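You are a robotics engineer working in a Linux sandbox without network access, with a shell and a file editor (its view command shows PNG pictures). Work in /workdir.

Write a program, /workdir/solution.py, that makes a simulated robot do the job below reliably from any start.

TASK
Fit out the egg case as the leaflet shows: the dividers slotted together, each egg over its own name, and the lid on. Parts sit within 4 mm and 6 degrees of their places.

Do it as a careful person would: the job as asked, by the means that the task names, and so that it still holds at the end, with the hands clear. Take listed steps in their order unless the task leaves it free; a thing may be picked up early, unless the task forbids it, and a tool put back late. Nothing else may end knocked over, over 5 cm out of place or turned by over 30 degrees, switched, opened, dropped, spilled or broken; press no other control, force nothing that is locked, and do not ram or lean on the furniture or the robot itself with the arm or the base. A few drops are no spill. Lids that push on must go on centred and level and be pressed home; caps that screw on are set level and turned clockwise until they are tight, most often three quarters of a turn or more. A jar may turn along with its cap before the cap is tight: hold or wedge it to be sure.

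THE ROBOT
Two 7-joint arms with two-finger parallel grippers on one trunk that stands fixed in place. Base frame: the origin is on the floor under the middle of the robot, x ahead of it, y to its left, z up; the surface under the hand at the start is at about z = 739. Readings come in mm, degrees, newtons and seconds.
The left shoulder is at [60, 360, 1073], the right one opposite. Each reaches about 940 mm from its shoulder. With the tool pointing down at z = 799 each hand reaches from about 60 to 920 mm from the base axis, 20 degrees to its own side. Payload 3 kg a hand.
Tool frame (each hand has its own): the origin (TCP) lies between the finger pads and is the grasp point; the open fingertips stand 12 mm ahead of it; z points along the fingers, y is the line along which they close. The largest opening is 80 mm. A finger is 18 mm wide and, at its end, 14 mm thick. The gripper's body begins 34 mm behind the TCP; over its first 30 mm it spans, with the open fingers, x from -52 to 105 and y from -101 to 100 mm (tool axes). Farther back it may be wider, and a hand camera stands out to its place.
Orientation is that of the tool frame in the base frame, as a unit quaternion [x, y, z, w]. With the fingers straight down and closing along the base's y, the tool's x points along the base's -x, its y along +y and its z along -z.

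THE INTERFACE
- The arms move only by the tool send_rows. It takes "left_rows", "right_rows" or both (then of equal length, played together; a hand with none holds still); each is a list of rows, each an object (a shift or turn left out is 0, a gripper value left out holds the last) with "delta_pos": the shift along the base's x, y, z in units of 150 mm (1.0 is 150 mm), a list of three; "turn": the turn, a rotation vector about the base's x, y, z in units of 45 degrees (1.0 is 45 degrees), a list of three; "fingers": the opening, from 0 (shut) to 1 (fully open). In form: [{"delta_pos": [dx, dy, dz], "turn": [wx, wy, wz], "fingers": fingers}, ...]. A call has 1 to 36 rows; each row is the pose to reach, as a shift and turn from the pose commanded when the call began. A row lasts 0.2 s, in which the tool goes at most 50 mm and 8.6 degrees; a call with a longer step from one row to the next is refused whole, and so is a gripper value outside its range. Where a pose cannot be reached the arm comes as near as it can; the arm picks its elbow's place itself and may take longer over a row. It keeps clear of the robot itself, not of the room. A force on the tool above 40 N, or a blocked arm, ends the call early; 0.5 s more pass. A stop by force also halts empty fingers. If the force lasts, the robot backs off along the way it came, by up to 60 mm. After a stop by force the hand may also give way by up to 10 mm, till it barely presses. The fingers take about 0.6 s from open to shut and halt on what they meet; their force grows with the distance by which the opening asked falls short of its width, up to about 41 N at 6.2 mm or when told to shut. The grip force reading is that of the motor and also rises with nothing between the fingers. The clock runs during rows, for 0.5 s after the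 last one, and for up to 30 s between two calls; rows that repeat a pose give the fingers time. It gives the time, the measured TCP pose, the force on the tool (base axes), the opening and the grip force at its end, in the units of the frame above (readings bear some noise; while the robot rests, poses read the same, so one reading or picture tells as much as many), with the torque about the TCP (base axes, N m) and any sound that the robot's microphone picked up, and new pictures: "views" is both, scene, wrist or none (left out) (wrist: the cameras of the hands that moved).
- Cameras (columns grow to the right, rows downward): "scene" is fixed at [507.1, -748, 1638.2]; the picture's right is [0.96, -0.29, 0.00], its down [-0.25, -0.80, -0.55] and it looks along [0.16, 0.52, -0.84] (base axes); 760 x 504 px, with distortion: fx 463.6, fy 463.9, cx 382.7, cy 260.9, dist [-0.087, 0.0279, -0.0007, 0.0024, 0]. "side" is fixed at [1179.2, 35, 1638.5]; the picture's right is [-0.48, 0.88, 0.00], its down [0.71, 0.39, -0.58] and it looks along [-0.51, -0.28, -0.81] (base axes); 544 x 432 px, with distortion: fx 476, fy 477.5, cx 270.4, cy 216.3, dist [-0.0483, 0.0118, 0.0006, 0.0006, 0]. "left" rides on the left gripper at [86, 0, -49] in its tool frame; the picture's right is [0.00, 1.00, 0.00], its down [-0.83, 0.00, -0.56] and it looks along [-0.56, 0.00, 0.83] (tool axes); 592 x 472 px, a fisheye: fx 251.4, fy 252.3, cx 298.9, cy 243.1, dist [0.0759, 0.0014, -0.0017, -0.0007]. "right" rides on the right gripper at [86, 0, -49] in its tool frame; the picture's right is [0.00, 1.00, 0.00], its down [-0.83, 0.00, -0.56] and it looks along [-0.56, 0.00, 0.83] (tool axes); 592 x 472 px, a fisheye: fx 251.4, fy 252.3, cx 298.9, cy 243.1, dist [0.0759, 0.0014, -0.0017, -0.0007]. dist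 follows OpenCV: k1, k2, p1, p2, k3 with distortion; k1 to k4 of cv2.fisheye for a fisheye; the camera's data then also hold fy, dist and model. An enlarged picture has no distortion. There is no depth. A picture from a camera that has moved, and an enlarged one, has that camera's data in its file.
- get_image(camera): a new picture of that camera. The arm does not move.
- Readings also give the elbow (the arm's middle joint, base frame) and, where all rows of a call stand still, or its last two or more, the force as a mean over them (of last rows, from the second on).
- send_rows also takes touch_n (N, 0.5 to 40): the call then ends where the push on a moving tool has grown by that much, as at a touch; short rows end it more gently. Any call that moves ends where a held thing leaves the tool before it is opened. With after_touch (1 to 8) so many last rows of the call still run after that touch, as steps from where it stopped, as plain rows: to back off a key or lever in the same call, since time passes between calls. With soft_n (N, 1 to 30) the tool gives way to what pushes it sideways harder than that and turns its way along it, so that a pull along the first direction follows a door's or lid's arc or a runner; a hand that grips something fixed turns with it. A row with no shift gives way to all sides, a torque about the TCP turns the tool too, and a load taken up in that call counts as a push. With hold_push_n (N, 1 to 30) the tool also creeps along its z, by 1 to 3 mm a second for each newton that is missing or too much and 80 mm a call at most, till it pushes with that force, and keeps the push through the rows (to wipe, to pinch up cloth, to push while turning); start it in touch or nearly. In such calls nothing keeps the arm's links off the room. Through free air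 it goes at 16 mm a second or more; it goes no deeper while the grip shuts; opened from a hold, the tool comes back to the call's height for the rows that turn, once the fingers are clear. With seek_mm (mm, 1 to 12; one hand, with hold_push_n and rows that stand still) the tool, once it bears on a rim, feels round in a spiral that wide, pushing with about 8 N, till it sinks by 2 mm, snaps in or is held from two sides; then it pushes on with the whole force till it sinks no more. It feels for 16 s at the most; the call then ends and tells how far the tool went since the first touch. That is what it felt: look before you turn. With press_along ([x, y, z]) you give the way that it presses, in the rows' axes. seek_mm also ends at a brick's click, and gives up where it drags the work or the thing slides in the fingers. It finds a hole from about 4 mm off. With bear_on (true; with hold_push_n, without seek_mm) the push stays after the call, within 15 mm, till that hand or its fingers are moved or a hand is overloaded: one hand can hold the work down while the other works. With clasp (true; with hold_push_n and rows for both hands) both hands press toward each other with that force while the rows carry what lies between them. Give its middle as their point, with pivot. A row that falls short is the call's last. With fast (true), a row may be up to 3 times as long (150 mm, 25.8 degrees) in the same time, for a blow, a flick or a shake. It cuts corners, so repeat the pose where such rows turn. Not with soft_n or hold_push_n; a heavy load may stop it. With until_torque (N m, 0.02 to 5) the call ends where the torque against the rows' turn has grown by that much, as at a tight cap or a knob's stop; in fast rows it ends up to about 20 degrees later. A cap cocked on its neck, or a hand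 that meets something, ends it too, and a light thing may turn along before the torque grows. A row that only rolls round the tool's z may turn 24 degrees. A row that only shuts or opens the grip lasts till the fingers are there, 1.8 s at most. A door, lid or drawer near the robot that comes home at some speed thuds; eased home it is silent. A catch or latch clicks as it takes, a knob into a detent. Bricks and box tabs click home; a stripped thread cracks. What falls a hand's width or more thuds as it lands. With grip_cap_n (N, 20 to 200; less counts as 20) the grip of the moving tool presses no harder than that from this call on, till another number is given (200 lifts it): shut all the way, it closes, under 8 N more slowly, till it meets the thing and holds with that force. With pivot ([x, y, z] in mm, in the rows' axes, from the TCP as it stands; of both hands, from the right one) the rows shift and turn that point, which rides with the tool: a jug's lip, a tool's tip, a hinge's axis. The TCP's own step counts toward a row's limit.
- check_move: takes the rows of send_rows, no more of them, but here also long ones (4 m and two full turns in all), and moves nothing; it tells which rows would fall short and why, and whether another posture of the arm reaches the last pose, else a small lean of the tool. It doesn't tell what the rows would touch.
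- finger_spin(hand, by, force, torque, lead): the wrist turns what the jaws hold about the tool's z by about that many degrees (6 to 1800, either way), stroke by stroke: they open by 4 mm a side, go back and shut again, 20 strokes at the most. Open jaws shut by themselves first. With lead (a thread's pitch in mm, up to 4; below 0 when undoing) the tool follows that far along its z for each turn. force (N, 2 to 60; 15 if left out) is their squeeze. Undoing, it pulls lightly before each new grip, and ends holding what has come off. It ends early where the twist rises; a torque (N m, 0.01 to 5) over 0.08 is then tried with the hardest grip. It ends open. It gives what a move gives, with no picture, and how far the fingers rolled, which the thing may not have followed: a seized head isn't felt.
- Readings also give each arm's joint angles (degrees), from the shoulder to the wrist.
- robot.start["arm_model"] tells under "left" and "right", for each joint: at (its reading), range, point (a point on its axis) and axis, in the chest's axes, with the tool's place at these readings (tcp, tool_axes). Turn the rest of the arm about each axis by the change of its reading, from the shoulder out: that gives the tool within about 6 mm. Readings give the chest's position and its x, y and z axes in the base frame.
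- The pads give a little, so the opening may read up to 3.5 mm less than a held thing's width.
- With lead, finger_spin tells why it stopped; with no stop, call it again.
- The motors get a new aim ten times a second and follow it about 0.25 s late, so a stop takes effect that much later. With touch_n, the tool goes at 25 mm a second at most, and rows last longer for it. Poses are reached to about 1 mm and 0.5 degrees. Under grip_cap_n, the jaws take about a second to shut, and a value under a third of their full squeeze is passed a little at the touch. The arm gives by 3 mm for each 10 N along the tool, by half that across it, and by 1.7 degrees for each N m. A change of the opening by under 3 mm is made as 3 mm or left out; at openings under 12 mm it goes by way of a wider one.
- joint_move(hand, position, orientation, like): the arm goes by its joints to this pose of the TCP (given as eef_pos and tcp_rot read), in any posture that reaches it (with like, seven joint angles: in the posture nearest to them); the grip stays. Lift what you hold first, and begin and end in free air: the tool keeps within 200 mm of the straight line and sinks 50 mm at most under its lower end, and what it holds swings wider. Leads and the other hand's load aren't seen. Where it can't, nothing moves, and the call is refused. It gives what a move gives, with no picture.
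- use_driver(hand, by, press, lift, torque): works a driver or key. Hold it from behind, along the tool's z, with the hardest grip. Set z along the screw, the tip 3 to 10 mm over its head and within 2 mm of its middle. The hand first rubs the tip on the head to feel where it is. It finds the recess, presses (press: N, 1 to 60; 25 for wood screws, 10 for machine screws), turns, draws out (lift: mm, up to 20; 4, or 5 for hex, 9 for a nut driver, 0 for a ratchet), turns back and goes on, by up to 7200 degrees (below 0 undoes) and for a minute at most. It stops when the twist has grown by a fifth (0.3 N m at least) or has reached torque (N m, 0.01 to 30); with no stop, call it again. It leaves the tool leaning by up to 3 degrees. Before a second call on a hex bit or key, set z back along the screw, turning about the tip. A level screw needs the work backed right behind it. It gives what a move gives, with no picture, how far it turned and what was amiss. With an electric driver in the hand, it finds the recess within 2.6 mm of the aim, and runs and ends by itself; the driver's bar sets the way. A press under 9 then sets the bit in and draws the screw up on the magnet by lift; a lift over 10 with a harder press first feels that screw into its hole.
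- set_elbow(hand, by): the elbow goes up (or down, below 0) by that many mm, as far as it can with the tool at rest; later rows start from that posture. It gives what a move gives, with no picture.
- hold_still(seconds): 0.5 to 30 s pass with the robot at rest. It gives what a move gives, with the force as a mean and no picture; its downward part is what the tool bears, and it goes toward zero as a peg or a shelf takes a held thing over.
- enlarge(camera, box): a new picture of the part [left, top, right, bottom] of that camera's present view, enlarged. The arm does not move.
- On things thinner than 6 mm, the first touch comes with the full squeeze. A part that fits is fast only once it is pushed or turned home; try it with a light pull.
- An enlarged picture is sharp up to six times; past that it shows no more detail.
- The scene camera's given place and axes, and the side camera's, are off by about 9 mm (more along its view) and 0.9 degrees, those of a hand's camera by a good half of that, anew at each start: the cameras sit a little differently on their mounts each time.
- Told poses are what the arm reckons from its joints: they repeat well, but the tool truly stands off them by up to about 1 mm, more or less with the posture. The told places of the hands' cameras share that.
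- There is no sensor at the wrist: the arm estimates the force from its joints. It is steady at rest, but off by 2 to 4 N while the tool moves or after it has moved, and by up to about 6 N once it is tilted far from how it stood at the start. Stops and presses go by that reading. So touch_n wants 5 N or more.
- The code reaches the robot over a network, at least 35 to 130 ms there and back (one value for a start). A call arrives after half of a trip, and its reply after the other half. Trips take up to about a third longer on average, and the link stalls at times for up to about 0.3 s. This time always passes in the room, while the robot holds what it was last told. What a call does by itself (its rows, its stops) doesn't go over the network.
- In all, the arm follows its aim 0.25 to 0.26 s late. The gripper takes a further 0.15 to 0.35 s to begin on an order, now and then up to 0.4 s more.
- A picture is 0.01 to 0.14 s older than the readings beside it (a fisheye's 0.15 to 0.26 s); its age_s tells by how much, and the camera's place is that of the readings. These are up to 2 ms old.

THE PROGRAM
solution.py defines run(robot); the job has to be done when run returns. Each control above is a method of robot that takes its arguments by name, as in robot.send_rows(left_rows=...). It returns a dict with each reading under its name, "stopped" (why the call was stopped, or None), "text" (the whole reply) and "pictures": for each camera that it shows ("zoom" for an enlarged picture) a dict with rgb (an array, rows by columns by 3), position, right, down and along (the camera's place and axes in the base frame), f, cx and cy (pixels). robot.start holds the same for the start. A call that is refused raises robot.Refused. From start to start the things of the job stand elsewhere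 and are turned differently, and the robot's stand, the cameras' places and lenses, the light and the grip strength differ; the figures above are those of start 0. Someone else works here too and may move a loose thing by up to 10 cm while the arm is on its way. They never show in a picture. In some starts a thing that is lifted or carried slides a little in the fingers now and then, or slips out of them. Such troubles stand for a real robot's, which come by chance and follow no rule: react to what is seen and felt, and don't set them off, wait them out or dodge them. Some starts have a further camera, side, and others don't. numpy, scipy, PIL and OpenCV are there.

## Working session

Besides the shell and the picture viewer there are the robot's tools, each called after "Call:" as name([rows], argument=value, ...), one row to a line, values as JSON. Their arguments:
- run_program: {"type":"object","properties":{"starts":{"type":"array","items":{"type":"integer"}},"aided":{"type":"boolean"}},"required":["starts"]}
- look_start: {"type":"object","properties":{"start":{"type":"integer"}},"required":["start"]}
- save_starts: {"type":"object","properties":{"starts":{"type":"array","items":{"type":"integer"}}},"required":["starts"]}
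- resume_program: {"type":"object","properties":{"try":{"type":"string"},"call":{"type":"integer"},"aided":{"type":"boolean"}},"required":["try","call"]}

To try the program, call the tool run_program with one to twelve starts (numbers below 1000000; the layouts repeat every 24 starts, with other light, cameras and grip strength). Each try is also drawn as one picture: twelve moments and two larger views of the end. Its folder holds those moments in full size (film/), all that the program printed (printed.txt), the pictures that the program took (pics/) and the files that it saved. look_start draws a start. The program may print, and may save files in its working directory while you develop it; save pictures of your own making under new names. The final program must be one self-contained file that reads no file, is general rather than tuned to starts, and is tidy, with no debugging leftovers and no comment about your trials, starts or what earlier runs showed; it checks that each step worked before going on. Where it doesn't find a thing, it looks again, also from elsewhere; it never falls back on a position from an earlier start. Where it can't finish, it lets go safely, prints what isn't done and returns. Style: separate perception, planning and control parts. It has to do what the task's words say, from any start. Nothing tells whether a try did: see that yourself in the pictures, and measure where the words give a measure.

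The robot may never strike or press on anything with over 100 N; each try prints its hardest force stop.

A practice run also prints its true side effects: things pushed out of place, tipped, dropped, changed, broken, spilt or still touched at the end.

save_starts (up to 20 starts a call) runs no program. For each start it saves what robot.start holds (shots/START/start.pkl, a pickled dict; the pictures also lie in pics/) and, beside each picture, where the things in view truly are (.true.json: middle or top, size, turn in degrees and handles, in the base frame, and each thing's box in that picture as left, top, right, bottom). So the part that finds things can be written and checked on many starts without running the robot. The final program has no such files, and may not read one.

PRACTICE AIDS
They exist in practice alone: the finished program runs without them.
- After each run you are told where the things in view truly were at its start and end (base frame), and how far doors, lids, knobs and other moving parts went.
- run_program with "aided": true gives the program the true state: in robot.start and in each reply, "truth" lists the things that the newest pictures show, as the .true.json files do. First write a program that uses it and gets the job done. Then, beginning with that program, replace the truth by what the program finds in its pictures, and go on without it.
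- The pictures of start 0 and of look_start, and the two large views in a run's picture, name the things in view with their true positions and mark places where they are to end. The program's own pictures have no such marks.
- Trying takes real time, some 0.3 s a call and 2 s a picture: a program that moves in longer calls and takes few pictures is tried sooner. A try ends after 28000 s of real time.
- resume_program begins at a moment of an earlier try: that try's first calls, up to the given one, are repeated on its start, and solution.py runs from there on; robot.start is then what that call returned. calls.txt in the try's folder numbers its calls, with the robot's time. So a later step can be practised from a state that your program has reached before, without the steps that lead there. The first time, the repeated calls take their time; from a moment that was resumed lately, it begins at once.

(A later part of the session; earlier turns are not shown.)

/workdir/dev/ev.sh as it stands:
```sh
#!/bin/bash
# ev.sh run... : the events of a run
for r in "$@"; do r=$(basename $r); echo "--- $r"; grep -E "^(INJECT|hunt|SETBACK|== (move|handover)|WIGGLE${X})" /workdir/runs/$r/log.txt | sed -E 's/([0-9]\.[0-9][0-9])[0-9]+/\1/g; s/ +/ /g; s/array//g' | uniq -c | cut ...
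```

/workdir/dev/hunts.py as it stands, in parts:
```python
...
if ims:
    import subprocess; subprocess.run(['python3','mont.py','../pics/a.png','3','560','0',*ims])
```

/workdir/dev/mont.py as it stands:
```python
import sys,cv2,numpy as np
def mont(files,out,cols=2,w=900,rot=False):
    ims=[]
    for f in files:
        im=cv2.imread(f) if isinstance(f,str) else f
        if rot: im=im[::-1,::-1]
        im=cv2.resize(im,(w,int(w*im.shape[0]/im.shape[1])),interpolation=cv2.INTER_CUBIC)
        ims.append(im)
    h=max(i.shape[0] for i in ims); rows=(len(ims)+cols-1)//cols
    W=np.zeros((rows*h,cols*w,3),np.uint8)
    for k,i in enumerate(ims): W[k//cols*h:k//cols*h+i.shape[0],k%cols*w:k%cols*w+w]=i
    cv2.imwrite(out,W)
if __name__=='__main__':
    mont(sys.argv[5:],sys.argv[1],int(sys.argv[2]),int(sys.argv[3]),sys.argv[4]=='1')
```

```bash
cd /workdir && W=165 dev/ev.sh runs/019_*
```

```text
--- 019_start12
  1 == move case left False [ 0. -54.5 53. 0. -0. 0. ] [655.43 77.66 744.91 0. 0. -85.11] 9.0 2.72
  1 == move long divider right True [ 0. 0. 20. 0. -0. 180.] [0. 0. 8. 0. 0. 0.] 4.0 0.0
  1 INJECT long divider 9
  1 SETBACK the long divider slipped out of the fingers
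  1 hunt long divider [747.28 -28.07 757.37 65.14 -77. -68.2 ] [735.34 -27.04 756.8 ] 0.77 ('TRUE', [733.0, -27.0, 755.0], -95.0, 90)
  1 hunt long divider [747.1 -27.75 757.56 63.75 -75.75 -69.32] [735.15 -26.66 757.37] 0.68 ('TRUE', [733.0, -27.0, 755.0], -95.0, 90)
  1 == move long divider right False [ 26. 11.82 11.82 0. 128.25 126.3 ] [747.1 -27.75 757.56 63.75 -75.75 -69.32] 24.05 10.86
  1 == handover (([-64.64, 0. , 20. , 0. , -0. , 0. ]), ([ 520. , 0. , 954.91, 10.72, -62.23, -148.27]))
  1 == move long divider left True [ 0. 0. 26. 0. -0. 0.] [0. 0. 8. 0. 0. 0.] 4.0 3.0
  1 == move middle short divider right True [ 13.5 0. 20. 0. -0. 180. ] [ 0. 0. 8. 0. 0. -90.] 4.0 1.68
  1 INJECT middle short divider 9
  1 SETBACK the middle short divider slipped out of the fingers
  1 hunt middle short divider [731.97 -87.54 756.41 -64.99 71.65 -87.69] [743.6 -90.3 757.54] 0.58 ('TRUE', [741.0, -90.0, 760.0], -105.0, 86)
  1 hunt middle short divider [731.37 -87.35 757.41 -65.52 72.35 -87.29] [743. -90.13 758.37] 0.61 ('TRUE', [741.0, -90.0, 760.0], -105.0, 86)
  1 == move middle short divider right False [ 12. -11. 12.89 -0. 122.02 -132.33] [731.37 -87.35 757.41 -65.52 72.35 -87.29] 24.24 10.4
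  1 == handover (([-38., 0., 20., 0., -15., 0.]), ([520. , 0. , 954.91, -39.92, 21.17, -25.81]))
  1 == move middle short divider left True [-13.5 0. 26. 0. -0. 0. ] [ 0. 0. 8. 0. 0. 90.] 4.0 4.68
  2 WIGGLE
  1 == move left short divider right True [ 13.5 0. 20. 0. -0. 180. ] [-52. 0. 8. 0. 0. -90.] 4.0 1.68
  1 INJECT left short divider 5
  1 SETBACK the left short divider slipped out of the fingers
  1 hunt left short divider [ 703.78 -159.03 761.01 -66.95 70.7 -74.6 ] [ 715.73 -159.99 761.36] 0.61 ('TRUE', [714.0, -160.0, 764.0], -95.0, 90)
  1 hunt left short divider [ 703.16 -158.65 762.25 -66.48 72. -72.45] [ 715.13 -159.53 762.39] 0.57 ('TRUE', [714.0, -160.0, 764.0], -95.0, 90)
  1 hunt left short divider [ 701.2 -157.82 764.43 -67.14 72.59 -72.3 ] [ 713.17 -158.73 764.41] 0.59 ('TRUE', [714.0, -160.0, 764.0], -95.0, 90)
  1 hunt left short divider [ 701.09 -160.4 764.81 -67.58 72.48 -72.25] [ 713.06 -161.26 764.75] 0.55 ('TRUE', [714.0, -160.0, 764.0], -95.0, 90)
  1 hunt left short divider [1178.21 -705.02 709.61 -38.63 7.04 9.8 ] [1178.9 -697.47 718.91] 0.37 ('TRUE', [714.0, -160.0, 764.0], -95.0, 90)
  1 hunt left short divider [1150.09 -683.45 712.3 -0.49 7.66 4.18] [1151.69 -683.29 724.19] 0.41 ('TRUE', [714.0, -160.0, 764.0], -95.0, 90)
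  1 hunt left short divider [ 688.44 -826.88 717.07 0.29 -4.58 -165.54] [ 688.32 -826.24 729.06] 0.43 ('TRUE', [675.0, -171.0, 765.0], -75.0, 0)
  1 hunt left short divider [ 682.2 -821.9 738.9 -13.39 104.3 -132.08] [ 685.11 -833.21 741.68] 0.34 ('TRUE', [675.0, -171.0, 765.0], -75.0, 0)
  1 hunt left short divider [1261.97 -680.74 714.15 6.27 -60.8 -155.13] [1260.14 -672.81 722.97] 0.39 ('TRUE', [714.0, -160.0, 764.0], -95.0, 90)
  1 hunt left short divider [1327.38 -670.34 685.04 178.87 -17.23 2.07] [1327.65 -670.43 673.05] 0.3 ('TRUE', [714.0, -160.0, 764.0], -95.0, 90)
  1 hunt left short divider [ 701.62 -160.54 764.24 -67.08 72.22 -72.78] [ 713.59 -161.46 764.3 ] 0.6 ('TRUE', [714.0, -160.0, 764.0], -95.0, 90)
  1 hunt left short divider [ 703.21 -158.48 761.9 -67.09 71.67 -73.79] [ 715.16 -159.46 762.08] 0.55 ('TRUE', [714.0, -160.0, 764.0], -95.0, 90)
  1 hunt left short divider [ 701.59 -158.19 763.83 -67.77 72.22 -73.3 ] [ 713.55 -159.15 763.83] 0.57 ('TRUE', [714.0, -160.0, 764.0], -95.0, 90)
  1 hunt left short divider [ 701.43 -157.75 764.74 -67.47 72.79 -72.15] [ 713.4 -158.65 764.65] 0.56 ('TRUE', [714.0, -160.0, 764.0], -95.0, 90)
  1 SETBACK the left short divider was not found after its fall
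  1 hunt left short divider [ 703.83 -159.06 760.98 -66.78 70.9 -74.43] [ 715.78 -160.04 761.33] 0.6 ('TRUE', [714.0, -160.0, 764.0], -95.0, 90)
  1 hunt left short divider [ 703.43 -159.02 761.81 -66.82 71.61 -73.29] [ 715.39 -159.94 762. ] 0.56 ('TRUE', [714.0, -160.0, 764.0], -95.0, 90)
  1 hunt left short divider [1134.19 -718.63 706.51 -35.93 4.55 11.09] [1134.37 -711.55 716.2 ] 0.39 ('TRUE', [714.0, -160.0, 764.0], -95.0, 90)
  1 hunt left short divider [1112.48 -715.35 717.57 -52.96 3.99 8.3 ] [1112.46 -705.76 724.78] 0.42 ('TRUE', [714.0, -160.0, 764.0], -95.0, 90)
  1 hunt left short divider [ 992.19 -578.66 721.54 32.24 -20.56 -71.95] [ 985.62 -581.08 731.28] 0.48 ('TRUE', [714.0, -160.0, 764.0], -95.0, 90)
  1 hunt left short divider [ 967.87 -584.02 736.94 112.62 26.19 -112.48] [ 957.12 -589.35 736.94] 0.3 ('TRUE', [714.0, -160.0, 764.0], -95.0, 90)
  1 hunt left short divider [1444.93 -704.47 755.26 -91.65 73.71 -51.69] [1455.91 -702.26 750.95] 0.51 ('TRUE', [714.0, -160.0, 764.0], -95.0, 90)
  1 SETBACK the right hand did not get through
  1 hunt left short divider [ 703.62 -159.74 761.29 -66.82 70.62 -74.65] [ 715.57 -160.71 761.68] 0.61 ('TRUE', [714.0, -160.0, 764.0], -95.0, 90)
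  1 hunt left short divider [ 703.33 -159.06 762.03 -67.05 71.62 -73.61] [ 715.29 -160.01 762.21] 0.56 ('TRUE', [714.0, -160.0, 764.0], -95.0, 90)
  1 hunt left short divider [1043.03 -737.93 718.96 -46.48 2.41 10.34] [1042.65 -729.24 727.22] 0.37 ('TRUE', [714.0, -160.0, 764.0], -95.0, 90)
  1 hunt left short divider [1001.99 -743.14 715.51 -57.48 -0.49 9.58] [1000.98 -733.08 721.97] 0.33 ('TRUE', [714.0, -160.0, 764.0], -95.0, 90)
  1 hunt left short divider [1338.1 -671.08 703.69 -12.12 91.19 -141.22] [1340.83 -681.68 708.62] 0.45 ('TRUE', [714.0, -160.0, 764.0], -95.0, 90)
  1 hunt left short divider [1386.82 -671.74 666.04 176.94 -27.67 -8.52] [1385.67 -671.71 654.09] 0.22 ('TRUE', [714.0, -160.0, 764.0], -95.0, 90)
  1 hunt left short divider [ 690.9 -847.73 739.18 13.88 -101.66 -133.52] [ 687.89 -836.56 742.36] 0.38 ('TRUE', [675.0, -171.0, 765.0], -75.0, 0)
  1 hunt left short divider [ 685.28 -821.76 739.48 -14.08 110.44 -127.66] [ 688.21 -833.27 741.2 ] 0.29 ('TRUE', [675.0, -171.0, 765.0], -75.0, 0)
  1 hunt left short divider [1464.47 -690. 746.25 67.93 -28.4 -52.91] [1455.4 -696.77 750.25] 0.48 ('TRUE', [714.0, -160.0, 764.0], -95.0, 90)
  1 SETBACK the right hand did not get through
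  1 hunt left short divider [ 703.64 -158.93 761.01 -67.08 71.39 -74.44] [ 715.6 -159.96 761.25] 0.6 ('TRUE', [714.0, -160.0, 764.0], -95.0, 90)
  1 hunt left short divider [ 703.12 -159.23 762.53 -67.01 71.83 -73.3 ] [ 715.08 -160.17 762.68] 0.57 ('TRUE', [714.0, -160.0, 764.0], -95.0, 90)
  1 hunt left short divider [ 701.53 -157.78 764.41 -67.08 72.51 -72.51] [ 713.5 -158.7 764.42] 0.59 ('TRUE', [714.0, -160.0, 764.0], -95.0, 90)
  1 hunt left short divider [ 703.52 -158.99 761.88 -67.02 71.59 -73.87] [ 715.47 -159.97 762.08] 0.56 ('TRUE', [714.0, -160.0, 764.0], -95.0, 90)
  1 hunt left short divider [1020.03 -609.87 688.2 30.36 -23.02 -73.13] [1013.31 -611.67 697.97] 0.37 ('TRUE', [714.0, -160.0, 764.0], -95.0, 90)
  1 hunt left short divider [ 987.62 -591.3 750. 117.92 -3.63 -24.71] [ 983.68 -601.3 744.67] 0.32 ('TRUE', [714.0, -160.0, 764.0], -95.0, 90)
  1 hunt left short divider [1228.37 -687.96 715.51 -43.17 4.13 10.02] [1228.4 -679.73 724.24] 0.37 ('TRUE', [714.0, -160.0, 764.0], -95.0, 90)
  1 hunt left short divider [1218.87 -676.84 700.8 -0.32 8.77 2.41] [1220.7 -676.73 712.66] 0.38 ('TRUE', [714.0, -160.0, 764.0], -95.0, 90)
  1 hunt left short divider [ 919.68 -603.38 765.09 55.23 14.63 -55.98] [ 917.05 -612.81 772.04] 0.38 ('TRUE', [714.0, -160.0, 764.0], -95.0, 90)
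  1 hunt left short divider [ 943.78 -616.39 744.24 -121.27 12.55 120.94] [ 932.03 -613.94 744.2 ] 0.38 ('TRUE', [714.0, -160.0, 764.0], -95.0, 90)
  1 hunt left short divider [ 703.41 -159.01 762.03 -66.2 71.62 -72.85] [ 715.37 -159.91 762.27] 0.63 ('TRUE', [714.0, -160.0, 764.0], -95.0, 90)
  1 hunt left short divider [ 701.25 -157.43 763.98 -67.37 72.65 -72.41] [ 713.22 -158.35 763.93] 0.55 ('TRUE', [714.0, -160.0, 764.0], -95.0, 90)
  1 hunt left short divider [ 703.61 -158.65 761.67 -65.96 71.38 -72.45] [ 715.58 -159.48 761.96] 0.58 ('TRUE', [714.0, -160.0, 764.0], -95.0, 90)
  1 hunt left short divider [ 703.46 -158.96 762.21 -66.39 71.77 -72.59] [ 715.43 -159.84 762.4 ] 0.56 ('TRUE', [714.0, -160.0, 764.0], -95.0, 90)
  1 SETBACK the left short divider was not found after its fall
--- 019_start18
  1 == move case right False [ 52. -54.5 53. 0. -0. 180. ] [692.35 -55.01 749.43 0. 0. -89.36] 9.0 3.76
  1 == move long divider right True [ 0. 0. 20. 0. -0. 180.] [0. 0. 8. 0. 0. 0.] 4.0 0.0
  1 INJECT long divider 7
  1 SETBACK the long divider slipped out of the fingers
  1 hunt long divider [ 766.9 -257.92 781.28 -122.18 130.79 -2.08] [ 767.24 -257.97 769.29] 0.76 ('TRUE', [767.0, -259.0, 770.0], -94.0, 0)
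  1 hunt long divider [ 766.48 -258.46 781.9 -122.58 131.1 -0.96] [ 766.64 -258.48 769.9 ] 0.75 ('TRUE', [767.0, -259.0, 770.0], -94.0, 0)
  1 == move long divider right False [-58. -0.03 10.03 -0. 180. -1.25] [ 766.48 -258.46 781.9 -122.58 131.1 -0.96] 4.33 11.93
  1 == handover (([ 64.64, 0. , 20. , -68.88, 0. , 166.3 ]), ([520. , 0. , 959.43, -85.44, 85.09, 56.08]))
  1 SETBACK the hand met something on its way to the long divider
  1 SETBACK the long divider does not stand where it was set down
  1 hunt long divider [695.51 110.29 749.87 -0.79 0.33 -28.46] [695.62 110.43 761.87] 0.85 ('TRUE', [696.0, 111.0, 762.0], -28.0, 0)
  1 hunt long divider [695.61 110.36 749.98 -1.16 0.39 -28.44] [695.75 110.58 761.98] 0.8 ('TRUE', [696.0, 111.0, 762.0], -28.0, 0)
  1 == move long divider left True [ 0. 0. 26. 0. -0. 0.] [0. 0. 8. 0. 0. 0.] 4.0 3.0
  2 WIGGLE
  1 == move middle short divider right True [ 13.5 0. 20. 0. -0. 180. ] [ 0. 0. 8. 0. 0. -90.] 4.0 1.68
  1 INJECT middle short divider 4
  1 SETBACK the middle short divider slipped out of the fingers
  1 hunt middle short divider [ 745.73 -300.84 757.94 3.5 -3.13 -94.9 ] [ 744.86 -300.85 769.91] 0.72 ('TRUE', [744.0, -301.0, 770.0], -95.0, 0)
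  1 hunt middle short divider [ 744.02 -300.42 757.68 0.27 -0.18 -94.92] [ 743.96 -300.42 769.68] 0.73 ('TRUE', [744.0, -301.0, 770.0], -95.0, 0)
  1 == move middle short divider right False [ 13.5 0. 20. 0. -0. 180. ] [ 744.02 -300.42 757.68 0.27 -0.18 -94.92] 4.0 1.68
  1 == move middle short divider right True [ 13.5 0. 20. 0. -0. 180. ] [ 0. 0. 8. 0. 0. -90.] 4.0 1.68
  1 WIGGLE
  1 == move left short divider right True [ 13.5 0. 20. 0. -0. 180. ] [-52. 0. 8. 0. 0. -90.] 4.0 1.68
  1 INJECT left short divider 6
  1 SETBACK the left short divider slipped out of the fingers
  1 hunt left short divider [ 712.16 -289.61 759. -65.93 70.84 -72.59] [ 724.13 -290.38 759.37] 0.77 ('TRUE', [725.0, -291.0, 760.0], -94.0, 90)
  1 hunt left short divider [ 712.18 -289.39 759.09 -65.5 70.45 -73.17] [ 724.14 -290.21 759.59] 0.63 ('TRUE', [725.0, -291.0, 760.0], -94.0, 90)
  1 == move left short divider right False [ 12. -11.49 12.48 -0. 124.61 -129.9 ] [ 712.18 -289.39 759.09 -65.5 70.45 -73.17] 24.14 10.4
  1 == handover (([-38., 0., 20., 0., -15., 0.]), ([520. , 0. , 959.43, -41.92, 21.88, -24.9 ]))
  1 == move left short divider left True [-13.5 0. 20. 0. -0. 0. ] [-52. 0. 8. 0. 0. 90.] 4.0 1.68
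  1 WIGGLE
  1 == move right short divider right True [ 13.5 0. 20. 0. -0. 180. ] [ 52. 0. 8. 0. 0. -90.] 4.0 1.68
  1 INJECT right short divider 8
  1 SETBACK the right short divider slipped out of the fingers
  1 hunt right short divider [ 652.79 -216.3 751.78 68.49 -70.68 -71.79] [ 640.81 -215.76 751.82] 0.75 ('TRUE', [642.0, -216.0, 752.0], -93.0, 90)
  1 hunt right short divider [ 652.9 -216.09 751.71 68.29 -70.91 -71.38] [ 640.92 -215.57 751.73] 0.72 ('TRUE', [642.0, -216.0, 752.0], -93.0, 90)
  4 SETBACK no hand can bring the right short divider to its place
```

```bash
cd /workdir/dev && python3 hunts.py 019_start12:1,5 | sed -E 's/ +/ /g'
```

```text
(no output)
```

View /workdir/pics/a.png

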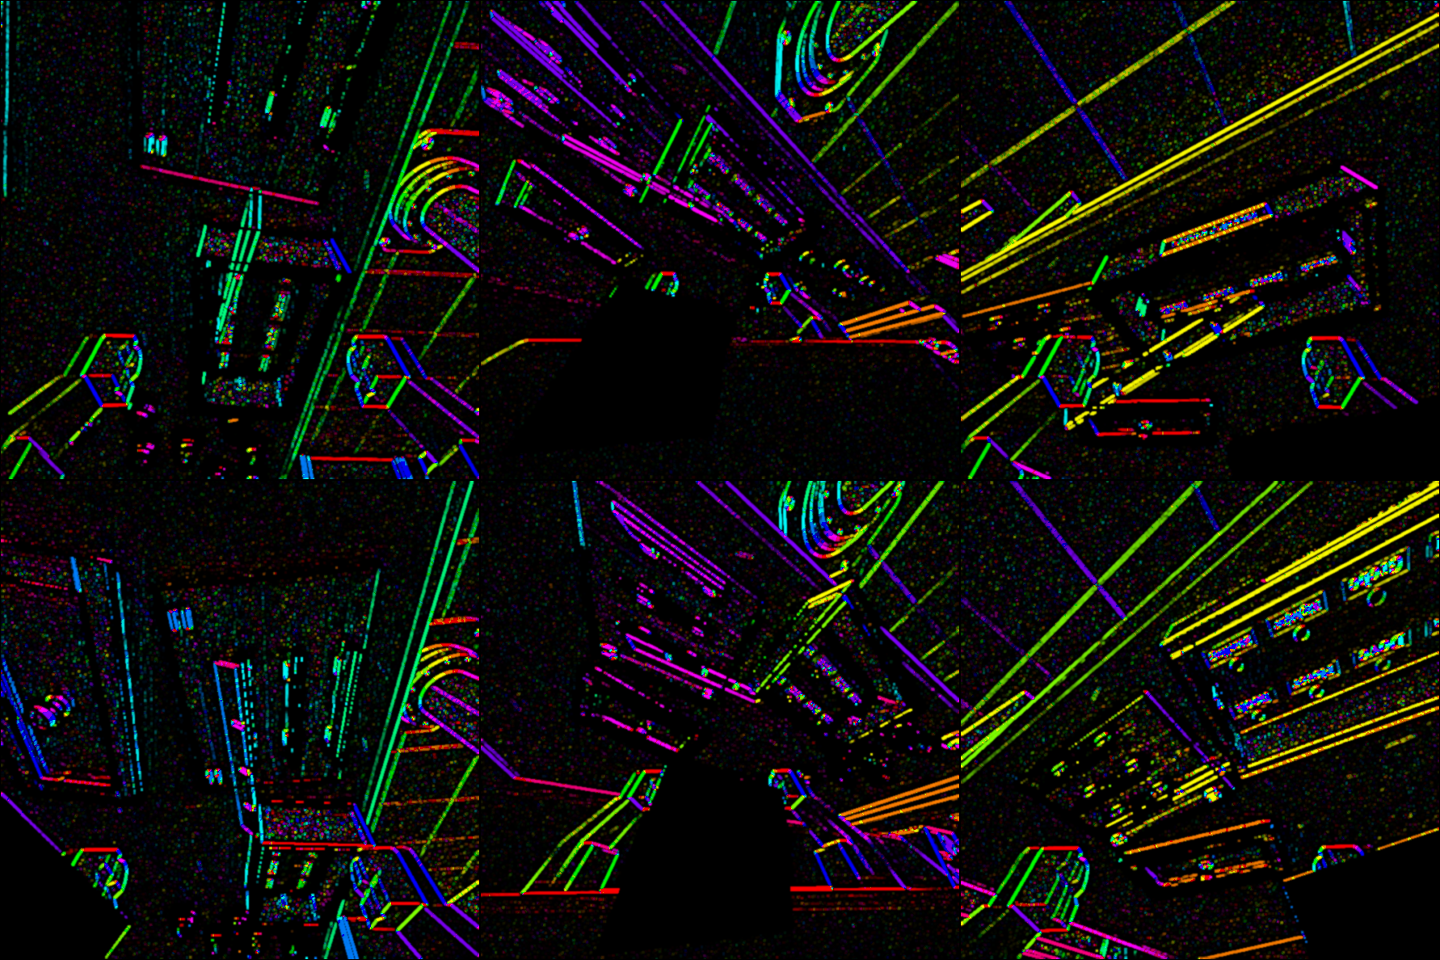

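```bash
cd /workdir/dev && rm ../pics/a.png; sed -i "s/'3','560'/'3','500'/" hunts.py; python3 hunts.py 019_start12:1:5 | sed -E 's/ +/ /g; s/([0-9]\.[0-9][0-9])[0-9]+/\1/g' | awk '!s[$0]++'
```

```text
 cand [735.16 -26.67 757.38] 91.0 0.67 0.4
 cand [735.16 -26.67 757.37] 91.0 0.67 0.4
 cand [735.12 -26.75 757.43] 89.0 0.54 0.33
 cand [730.4 -78.22 761.54] 91.0 0.54 0.33
 cand [730.4 -78.06 761.53] 89.0 0.44 0.27
 cand [739.97 24.97 753.46] 91.0 0.52 0.28
 cand [739.9 24.82 753.45] 89.0 0.43 0.25
019_start12 1 long divid [735.16 -26.67 757.37] 91 q 0.67 stray 0.40 t 6.7 ('TRUE', [733.0, -27.0, 755.0], -95.0, 90)
 cand [ 715.13 -159.54 762.41] 89.0 0.57 0.46
 cand [ 715.14 -159.53 762.38] 89.0 0.57 0.46
 cand [ 715.16 -159.68 762.34] 91.0 0.5 0.41
019_start12 5 left short [ 715.14 -159.53 762.38] 89 q 0.57 stray 0.46 t 6.5 ('TRUE', [714.0, -160.0, 764.0], -95.0, 90)
```

View /workdir/pics/a.png

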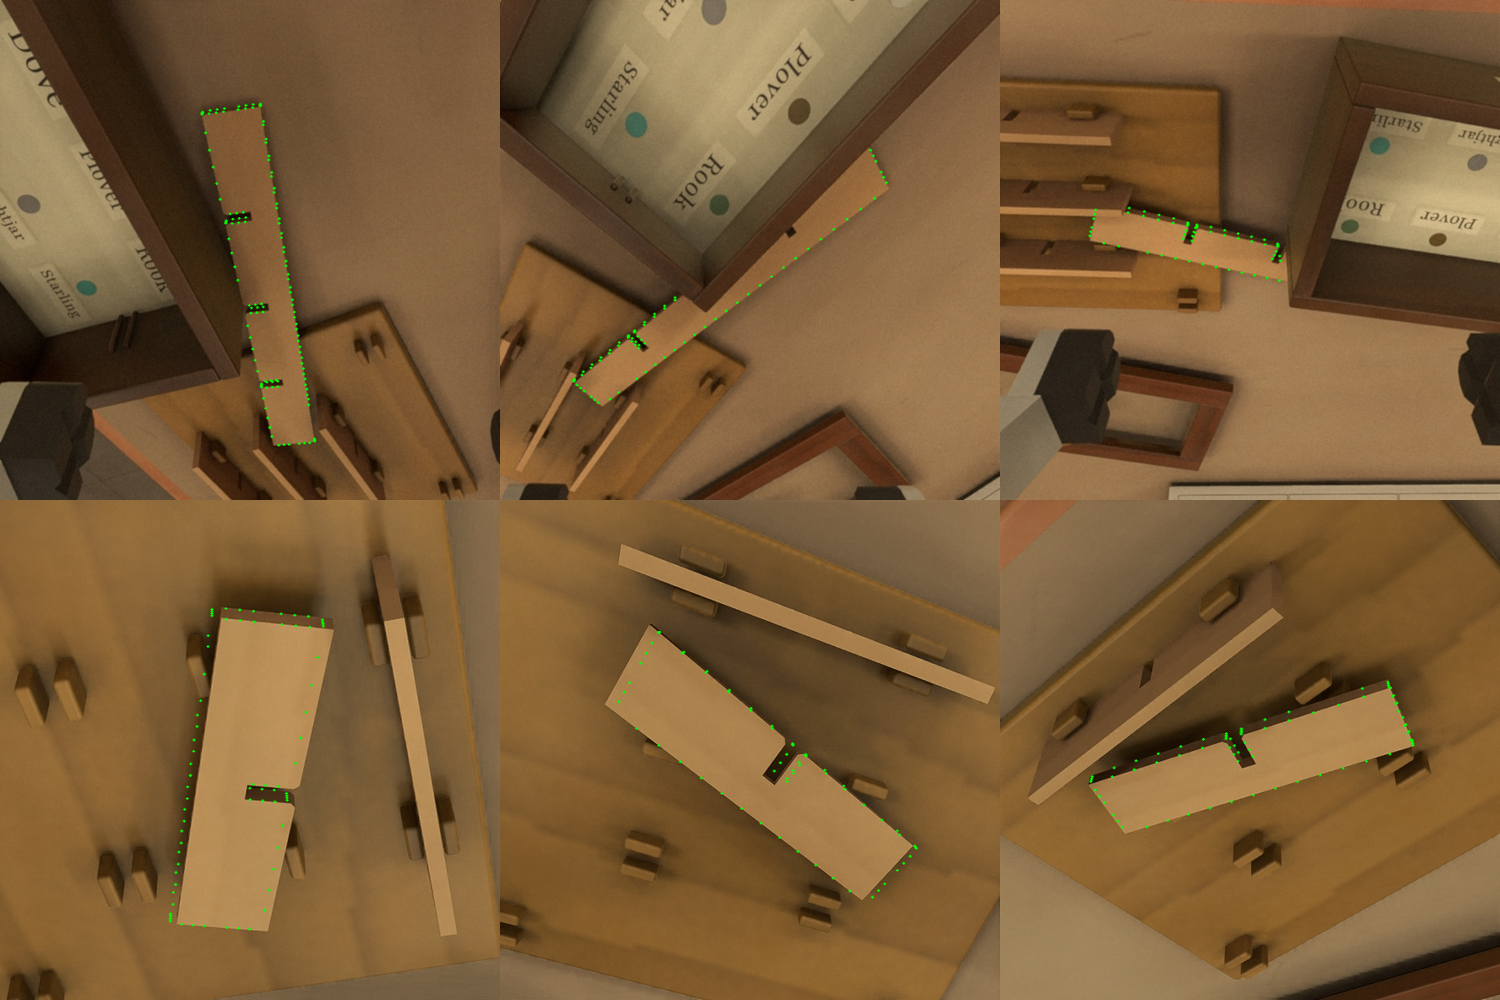

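```bash
cd /workdir && ls && wc -l src/*.py && cat build.sh && cat src/00_geometry.py src/10_shapes.py
```

```text
build.sh
dev
pics
runs
shots
solution.py
src
start0
survey.py
survey2.py
   126 src/00_geometry.py
   301 src/10_shapes.py
   247 src/20_vision.py
   272 src/25_search.py
    88 src/30_bench.py
    65 src/40_reach.py
   155 src/45_grasps.py
   213 src/50_planner.py
   157 src/60_arm.py
    53 src/65_pilot.py
   257 src/70_scout.py
   223 src/75_handling.py
    94 src/90_job.py
  2251 total
#!/bin/bash
# build.sh [extra files appended]
cd /workdir; (for f in src/*.py; do cat $f; echo; done | sed -e :a -e '/^\n*$/{$d;N;ba' -e '}'; cat "$@" </dev/null) > solution.py; python3 -c "import ast;ast.parse(open('solution.py').read())"; wc -l solution.py
"""Fit out the egg case: long divider, short dividers, back row, front row, lid.

The file has five parts: geometry, the shapes of the things, perception,
planning and control; the job at the end strings them together.
Lengths are in mm, angles in degrees and poses are 4 x 4 matrices.
"""
import collections
import contextlib
import functools
import itertools

import cv2
import numpy as np
from scipy import ndimage
from scipy.optimize import linear_sum_assignment
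from scipy.spatial import ConvexHull
from scipy.spatial.transform import Rotation

# =============================================================================
# Geometry
# =============================================================================

X, Y, Z = np.eye(3)


def frame(position=(0, 0, 0), turn=(0, 0, 0)):
    """The pose with this position and this rotation vector."""
    pose = np.eye(4)
    pose[:3, :3] = cv2.Rodrigues(np.radians(np.asarray(turn, float)))[0]
    pose[:3, 3] = position
    return pose


def inverse(pose):
    result = np.eye(4)
    result[:3, :3] = pose[:3, :3].T
    result[:3, 3] = -pose[:3, 3] @ pose[:3, :3]
    return result


def apply(pose, points):
    return np.asarray(points, float) @ pose[:3, :3].T + pose[:3, 3]


def apply_each(poses, points):
    """The points as each of a stack of poses places them."""
    return points @ poses[..., :3, :3].swapaxes(-1, -2) + poses[..., None, :3, 3]


def frames(positions, angles):
    """A stack of poses, each turned about x, then y, then z by its three angles."""
    poses = np.tile(np.eye(4), (len(angles), 1, 1))
    poses[:, :3, 3] = positions
    for (first, second), angle in zip(((1, 2), (2, 0), (0, 1)), np.radians(angles).T):
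        rows = (poses[:, first, :3] + 1j * poses[:, second, :3]) * np.exp(1j * angle)[:, None]
        poses[:, first, :3], poses[:, second, :3] = rows.real, rows.imag
    return poses


def standing(places, height):
    """A stack of upright poses, from rows of x, y and yaw."""
    return frames(places * (1, 1, 0) + height * Z, places * Z)


def shifted(pose, shift):
    return frame(shift) @ pose


def turn_of(pose):
    return Rotation.from_matrix(pose[:3, :3]).as_rotvec(degrees=True)


def yaw_of(pose):
    return np.degrees(np.arctan2(pose[1, 0], pose[0, 0]))


def place_of(pose):
    return np.r_[pose[:2, 3], yaw_of(pose)]


def tilt_of(pose):
    return np.degrees(np.arccos(np.clip(pose[2, 2], -1, 1)))


def levelled(pose, height):
    """The upright pose at this height with the same x, y and yaw."""
    return frame((pose[0, 3], pose[1, 3], height), yaw_of(pose) * Z)


def axes_at(origin, across, up):
    """The pose whose y and z axes point these two ways, which are square to each other."""
    pose = frame(origin)
    pose[:3, :3] = unit(np.array([np.cross(across, up), across, up])).T
    return pose


def step_between(start, end):
    """The shift and the turn, in the outer axes, that lead from start to end."""
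    return end[:3, 3] - start[:3, 3], turn_of(end @ inverse(start))


def stepped(pose, shift, turn):
    """The pose after a shift and a turn about its own origin, in the outer axes."""
    result = frame(turn=turn) @ pose
    result[:3, 3] = pose[:3, 3] + shift
    return result


def length(vectors):
    return np.linalg.norm(vectors, axis=-1)


def unit(vectors):
    return vectors / (length(vectors)[..., None] + 1e-12)


def wrapped(angle):
    return (angle + 180) % 360 - 180


def circle(count):
    """Unit vectors spread evenly round the z axis."""
    angles = np.arange(count) * 2 * np.pi / count
    return np.stack([np.cos(angles), np.sin(angles), 0 * angles], axis=1)


# =============================================================================
# Shapes. A thing's origin is the middle of its foot; x is its long way and,
# for the case and the eggs, -y is the side from which the names are read.
# =============================================================================

CASE_OUT, CASE_IN = (111.0, 59.0), (102.0, 50.0)  # half sizes
CASE_FLOOR, CASE_RIM = 8.0, 56.0
CELL_PITCH = 52.0
DIVIDER_HEIGHT, DIVIDER_THICKNESS = 24.0, 4.0
RACK_TOP = 8.0
RACK_SLOTS = (60.0, 20.0, -20.0, -60.0)  # the long divider's first
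BOX_RADIUS, BOX_HEIGHT = 21.0, 15.0
LID_LIP, LID_TOP, LID_GLASS, LID_BAR = 7.0, 15.0, 11.5, 20.0
KNOB_RADIUS, KNOB_FOOT, KNOB_TOP = 11.0, 24.0, 34.0
FINGERTIP = 12.0

# Half lengths of the eggs in the leaflet's order: back row, then front row.
EGG_SIZES = {"thrush": 13.5, "dove": 15.5, "plover": 20.0, "rook": 19.0,
             "kestrel": 18.5, "grebe": 18.0, "nightjar": 16.0, "starling": 15.0}
CELLS = np.array([(column * CELL_PITCH, row * CELL_PITCH, CASE_FLOOR)
                  for row in (0.5, -0.5) for column in (-1.5, -0.5, 0.5, 1.5)])
DOTS = CELLS + 14.0 * Y  # each name has a dot in its egg's colour

DARKER, EITHER, BRIGHTER = -1, 0, 1  # how the picture looks beyond an edge


def block(xs, ys, zs):
    return np.array(list(itertools.product(xs, ys, zs)), float)


def drum(radius, low, high, count=16):
    return np.vstack([circle(count) * radius + low * Z, circle(count) * radius + high * Z])


def edge_rows(points, tangents, outwards, beyond):
    """Pieces of edge, one a row: middle, half piece, outward direction, contrast."""
    rows = np.empty((len(points), 10))
    rows[:, :3], rows[:, 3:6], rows[:, 6:9], rows[:, 9] = points, tangents, outwards, beyond
    return rows


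def line(start, end, outward, beyond=EITHER, piece=8.0):
    start, end = np.array(start, float), np.array(end, float)
    count = max(2, int(length(end - start) / piece))
    shares = (np.arange(count)[:, None] + 1) / (count + 1)
    return edge_rows(start + shares * (end - start), (end - start) / (2 * count + 2),
                     outward, beyond)


def rectangle(half_x, half_y, height, beyond=EITHER):
    sides = []
    for sign in (-1, 1):
        x, y = sign * half_x, sign * half_y
        sides += [line((x, -half_y, height), (x, half_y, height), sign * X, beyond, 6.0),
                  line((-half_x, y, height), (half_x, y, height), sign * Y, beyond, 9.0)]
    return np.vstack(sides)


def ring(centre, radius, count, beyond=EITHER):
    outwards = circle(count)
    return edge_rows(centre + radius * outwards, np.cross(Z, outwards) * radius * 0.08,
                     outwards, beyond)


def outline(points, eye, count, beyond=EITHER):
    """Evenly spread pieces of the outline of a convex body as seen from the eye."""
    ahead = unit(points.mean(axis=0) - eye)
    across = unit(np.cross(ahead, np.eye(3)[np.argmin(np.abs(ahead))]))
    plane = np.array([across, np.cross(ahead, across)])
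    seen = (points - eye) @ plane.T / ((points - eye) @ ahead)[:, None]
    corners = ConvexHull(seen).vertices
    following = np.roll(corners, -1)
    sides = seen[following] - seen[corners]
    way = np.concatenate([[0], np.cumsum(length(sides))])
    wanted = (np.arange(count) + 0.5) / count * way[-1]
    side = np.searchsorted(way, wanted) - 1
    share = ((wanted - way[side]) / length(sides[side]))[:, None]
    middles = points[corners[side]] * (1 - share) + points[following[side]] * share
    tangents = unit(sides[side] @ plane)
    piece = way[-1] * length(middles[0] - eye) / count
    return edge_rows(middles, tangents * piece * 0.4, np.cross(tangents, ahead), beyond)


class Shape:
    """A union of convex solids, each given by its corners, and the edges it shows."""

    def __init__(self, solids, edges=(), rim=()):
        self.solids = solids
        self.corners = np.vstack(solids)
        self.faces = [np.unique(ConvexHull(solid).equations.round(6), axis=0)
                      for solid in solids]
        self.fixed_edges = np.vstack([np.empty((0, 10)), *edges])
        self.rim = np.vstack([np.empty((0, 10)), *rim])
        self.sketch = np.vstack([self.fixed_edges, self.rim])  # hidden edges included
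        self.from_above = self.sketch[length(self.sketch[:, 3:5]) > 2]  # the long level ones
        self.middle = (self.corners.min(axis=0) + self.corners.max(axis=0)) / 2
        self.radius = length(self.corners - self.middle).max()
        # How far it reaches from each of its axes.
        self.leverage = length(np.cross(self.corners[:, None] - self.middle, np.eye(3))).max(axis=0)

    def passages(self, starts, rays, margin):
        """Where rays enter and leave each solid, grown by the margin, as multiples of the ray."""
        for faces in self.faces:
            rate = rays @ faces[:, :3].T + 1e-9
            crossing = (margin - faces[:, 3] - starts @ faces[:, :3].T) / rate
            yield (np.where(rate < 0, crossing, -np.inf).max(axis=1),
                   np.where(rate > 0, crossing, np.inf).min(axis=1))

    def hides(self, eye, points, margin):
        """Which points lie behind the shape as seen from the eye."""
        return np.any([np.maximum(enters, 0) < np.minimum(leaves, 1)
                       for enters, leaves in self.passages(eye, points - eye, margin)], axis=0)

    def overlap(self, pose, points, margin):
        """How far the points must rise to lie above the shape; below 0 if they may sink."""
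        near = length(points[:, :2] - apply(pose, self.middle)[:2]) < self.radius + 2 * margin
        if not near.any():
            return -np.inf
        passages = self.passages(apply(inverse(pose), points[near]), pose[2, :3], margin)
        return max(leaves[enters < leaves].max(initial=-np.inf) for enters, leaves in passages)

    def wireframe(self):
        """Points along the edges and across the faces, closer together on small solids."""
        points = []
        for solid in self.solids:
            spacing = np.clip(length(np.ptp(solid, axis=0)) / 25, 1.5, 7.0)
            sides = {pair for triangle in ConvexHull(solid).simplices
                     for pair in itertools.combinations(sorted(triangle), 2)}
            dense = np.vstack([np.linspace(solid[a], solid[b],
                                           int(length(solid[a] - solid[b]) / spacing) + 2)
                               for a, b in sides])
            kept = np.unique(np.rint(dense / spacing), axis=0, return_index=True)[1]
            points += [solid, dense[kept]]
        return np.vstack(points)

    def edges(self, eye):
        return self.fixed_edges[~self.hides(eye, self.fixed_edges[:, :3], -0.45)]


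class CaseShape(Shape):
    def __init__(self):
        (out_x, out_y), (in_x, in_y) = CASE_OUT, CASE_IN
        solids = [block((-out_x, out_x), (-out_y, out_y), (0, CASE_FLOOR))]
        for sign in (-1, 1):
            solids += [block((sign * in_x, sign * out_x), (-out_y, out_y), (0, CASE_RIM)),
                       block((-out_x, out_x), (sign * in_y, sign * out_y), (0, CASE_RIM))]
        super().__init__(solids, [rectangle(in_x, in_y, CASE_FLOOR, DARKER),
                                  rectangle(in_x + 0.2, in_y + 0.2, CASE_RIM - 0.2),
                                  rectangle(out_x - 0.2, out_y - 0.2, 0.3, BRIGHTER),
                                  *(ring(dot, 4.9, 10) for dot in DOTS)],
                         [rectangle(out_x - 0.2, out_y - 0.2, CASE_RIM - 0.3)])

    def edges(self, eye):
        return np.vstack([super().edges(eye), against_table(self.rim, eye)])


def against_table(top_edges, eye):
    """Top edges of a dark thing: where the side below is turned away, the table shows."""
    edges = top_edges.copy()
    edges[np.sum((eye - edges[:, :3]) * edges[:, 6:9], axis=1) < 0, 9] = BRIGHTER
    return edges


class DividerShape(Shape):
    """A board with slots to half its height, open at the top or at the bottom."""

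    def __init__(self, half_length, slots, slots_up):
        self.half_length = half_length
        half, top = DIVIDER_THICKNESS / 2, DIVIDER_HEIGHT
        mouth, back = (top, 0.0) if slots_up else (0.0, top)
        opens = Z if slots_up else -Z
        cuts = [-half_length, *(x + side for x in slots for side in (-2.5, 2.5)), half_length]
        bars = [(-half_length, half_length, back, -opens)]
        bars += [(low, high, mouth, opens) for low, high in zip(cuts[::2], cuts[1::2])]
        solids, edges = [], []
        for low, high, z, outward in bars:
            solids.append(block((low, high), (-half, half), (z, top / 2 if z == back else back)))
            for x, side in ((low, -X), (high, X)):
                edges.append(line((x, -half, z), (x, half, z), side + outward, piece=1.0))
                edges += [line((x, y, z), (x, y, top / 2), side, piece=4.0) for y in (-half, half)]
            edges += [line((low, y, z), (high, y, z), y * Y + outward) for y in (-half, half)]
        super().__init__(solids, edges)

    def edges(self, eye):
        return self.fixed_edges[~self.hides(eye, self.fixed_edges[:, :3], -0.02)]


class EggShape(Shape):
    """An egg fixed on cotton in a round black box that has a label in front."""

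    def __init__(self, half_length):
        self.half_length, self.half_width = half_length, 0.74 * half_length
        self.centre = (12.0 + 0.92 * self.half_width) * Z
        self.shell = self.ovoid(31, 40)
        self.box = drum(BOX_RADIUS - 0.2, 1.0, BOX_HEIGHT - 0.6, 48)
        self.egg_alone = Shape([self.ovoid(9, 12)])
        self.box_alone = Shape([drum(BOX_RADIUS, 0, BOX_HEIGHT)])
        super().__init__([self.ovoid(7, 8), *self.box_alone.solids])
        self.cotton = ring(15.3 * Z, 19.4, 48, DARKER)
        self.from_above = np.vstack([self.cotton[::2], ring(0 * Z, BOX_RADIUS, 24, BRIGHTER),
                                     ring(BOX_HEIGHT * Z, BOX_RADIUS + 1, 24, BRIGHTER)])
        self.sketch = self.from_above
        sine, cosine = np.sin(np.radians(50.4)), np.cos(np.radians(50.4))
        self.label = np.vstack([
            line((s * 21.2 * sine, -21.2 * cosine, 3), (s * 21.2 * sine, -21.2 * cosine, 12),
                 (s * cosine, sine, 0), DARKER, 1.0) for s in (-1, 1)])

    def ovoid(self, rings, count):
        along = np.linspace(0, np.pi, rings)[:, None]
        girth = self.half_width * np.sin(along) * (1 - 0.11 * np.cos(along))
        around = circle(count)
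        points = np.broadcast_arrays(self.half_length * np.cos(along),
                                     girth * around[:, 0], girth * around[:, 1])
        return np.stack(points, axis=-1).reshape(-1, 3) + self.centre

    def edges(self, eye):
        radial = unit(self.label[:, :3] * (1, 1, 0))
        facing = np.sum(unit(eye - self.label[:, :3]) * radial, axis=1) > 0.15
        below = [outline(self.box, eye, 48, BRIGHTER), self.label[facing]]
        if unit(eye - BOX_HEIGHT * Z)[2] > 0.15:
            below.append(self.cotton)
        below = np.vstack(below)
        shell = outline(self.shell, eye, 56)
        return np.vstack([shell[shell[:, 2] > BOX_HEIGHT + 1],
                          below[~self.egg_alone.hides(eye, below[:, :3], 1.0)]])


class LidShape(Shape):
    def __init__(self):
        out_x, out_y = CASE_OUT
        in_x, in_y = out_x - LID_BAR, out_y - LID_BAR
        solids = [drum(KNOB_RADIUS, LID_GLASS, KNOB_TOP)]
        for sign in (-1, 1):
            solids += [block((sign * in_x, sign * out_x), (-out_y, out_y), (LID_LIP, LID_TOP)),
                       block((-out_x, out_x), (sign * in_y, sign * out_y), (LID_LIP, LID_TOP))]
        super().__init__(solids, [rectangle(in_x + 0.2, in_y + 0.2, LID_TOP - 0.2),
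                                  rectangle(out_x - 0.1, out_y - 0.1, LID_LIP + 0.3, BRIGHTER)],
                         [rectangle(out_x - 0.2, out_y - 0.2, LID_TOP - 0.3)])
        self.knob = np.vstack([drum(KNOB_RADIUS, KNOB_FOOT, KNOB_TOP - 2.5, 32),
                               drum(KNOB_RADIUS - 0.7, KNOB_FOOT, KNOB_TOP - 0.8, 32),
                               drum(KNOB_RADIUS - 2.5, KNOB_FOOT, KNOB_TOP, 32)])

    def edges(self, eye):
        fixed = self.fixed_edges[~self.hides(eye, self.fixed_edges[:, :3], -0.25)]
        beside = np.sum(unit(eye - fixed[:, :3]) * fixed[:, 6:9], axis=1) > 0.1
        rim = against_table(self.rim, eye)
        return np.vstack([fixed[beside | (fixed[:, 9] == EITHER)], outline(self.knob, eye, 32),
                          rim[~self.hides(eye, rim[:, :3], -0.45)]])


class HandShape(Shape):
    """The gripper in its tool frame, at one opening."""

    def __init__(self, opening):
        fingers, bulk, edges = [], [], []
        for sign in (-1, 1):
            def ys(*offsets):
                return [sign * (opening / 2 + offset) for offset in offsets]
            face, root, seam, back = ys(0, 8.3, 9.5, 14.5)
            fingers += [
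                np.vstack([block((-8.75, 8.75), (face, back), (-5.4, 9.0)),
                           block((-5.5, 5.5), (face, back), (FINGERTIP,))]),
                np.vstack([block((-9, 9), ys(8.3, 16), (-5.4,)),
                           block((-10.5, 10.5), ys(18, 26.3), (-22,))]),
                block((-10.5, 10.5), ys(12, 26.3), (-22, -34))]
            edges += [line((8.75, seam, -5.4), (8.75, seam, 8), sign * Y, BRIGHTER, 1.0),
                      line((-8.75, root, -5.6), (8.75, root, -5.6), sign * Y, BRIGHTER, 1.5),
                      line((-8.75, face, -5.4), (-8.75, root, -5.6), -Z, BRIGHTER, 1.0),
                      line((7.3, face, 10.8), (7.3, seam, 10.9), Z, BRIGHTER, 1.0)]
            bulk.append(np.vstack([fingers[-3], fingers[-1]]))
        body = [np.vstack([block((-17, 17), (-98, 98), (-34,)),
                           block((-22, 22), (-104, 104), (-44, -110))]),
                block((-53, -22), (-19, 19), (-43, -82)),
                block((76, 118), (-18, 18), (-44, -84))]
        super().__init__(bulk + body, edges)
        self.in_view = Shape(fingers + body[:1])

    def edges(self, eye):
        return self.fixed_edges


@functools.lru_cache(maxsize=None)
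def hand_shape(opening):
    return HandShape(opening)


CASE, LID = CaseShape(), LidShape()
RACK = Shape([block((-95, 95), (-75, 75), (0, RACK_TOP)),
              *(block((-8, 8), (-6.5, 6.5), (0, 17)) + (sign * x, y, 0)
                for x, y in zip((76, 32, 32, 32), RACK_SLOTS) for sign in (-1, 1))],
             [rectangle(95, 75, RACK_TOP)])
LEAFLET = Shape([np.vstack([block((-210, 210), (-96, 96), (0,)),
                            block((-210, 210), (43,), (265,))])],
                [line((-210, -96, 2), (210, -96, 2), -Y, DARKER, 40.0),
                 *(line((210 * sign, -96, 2), (210 * sign, 10, 202), sign * X, DARKER, 33.0)
                   for sign in (-1, 1))])
LONG_DIVIDER = DividerShape(101.5, (-CELL_PITCH, 0, CELL_PITCH), slots_up=True)
SHORT_DIVIDER = DividerShape(49.0, (0,), slots_up=False)
EGGS = {name: EggShape(size) for name, size in EGG_SIZES.items()}
```

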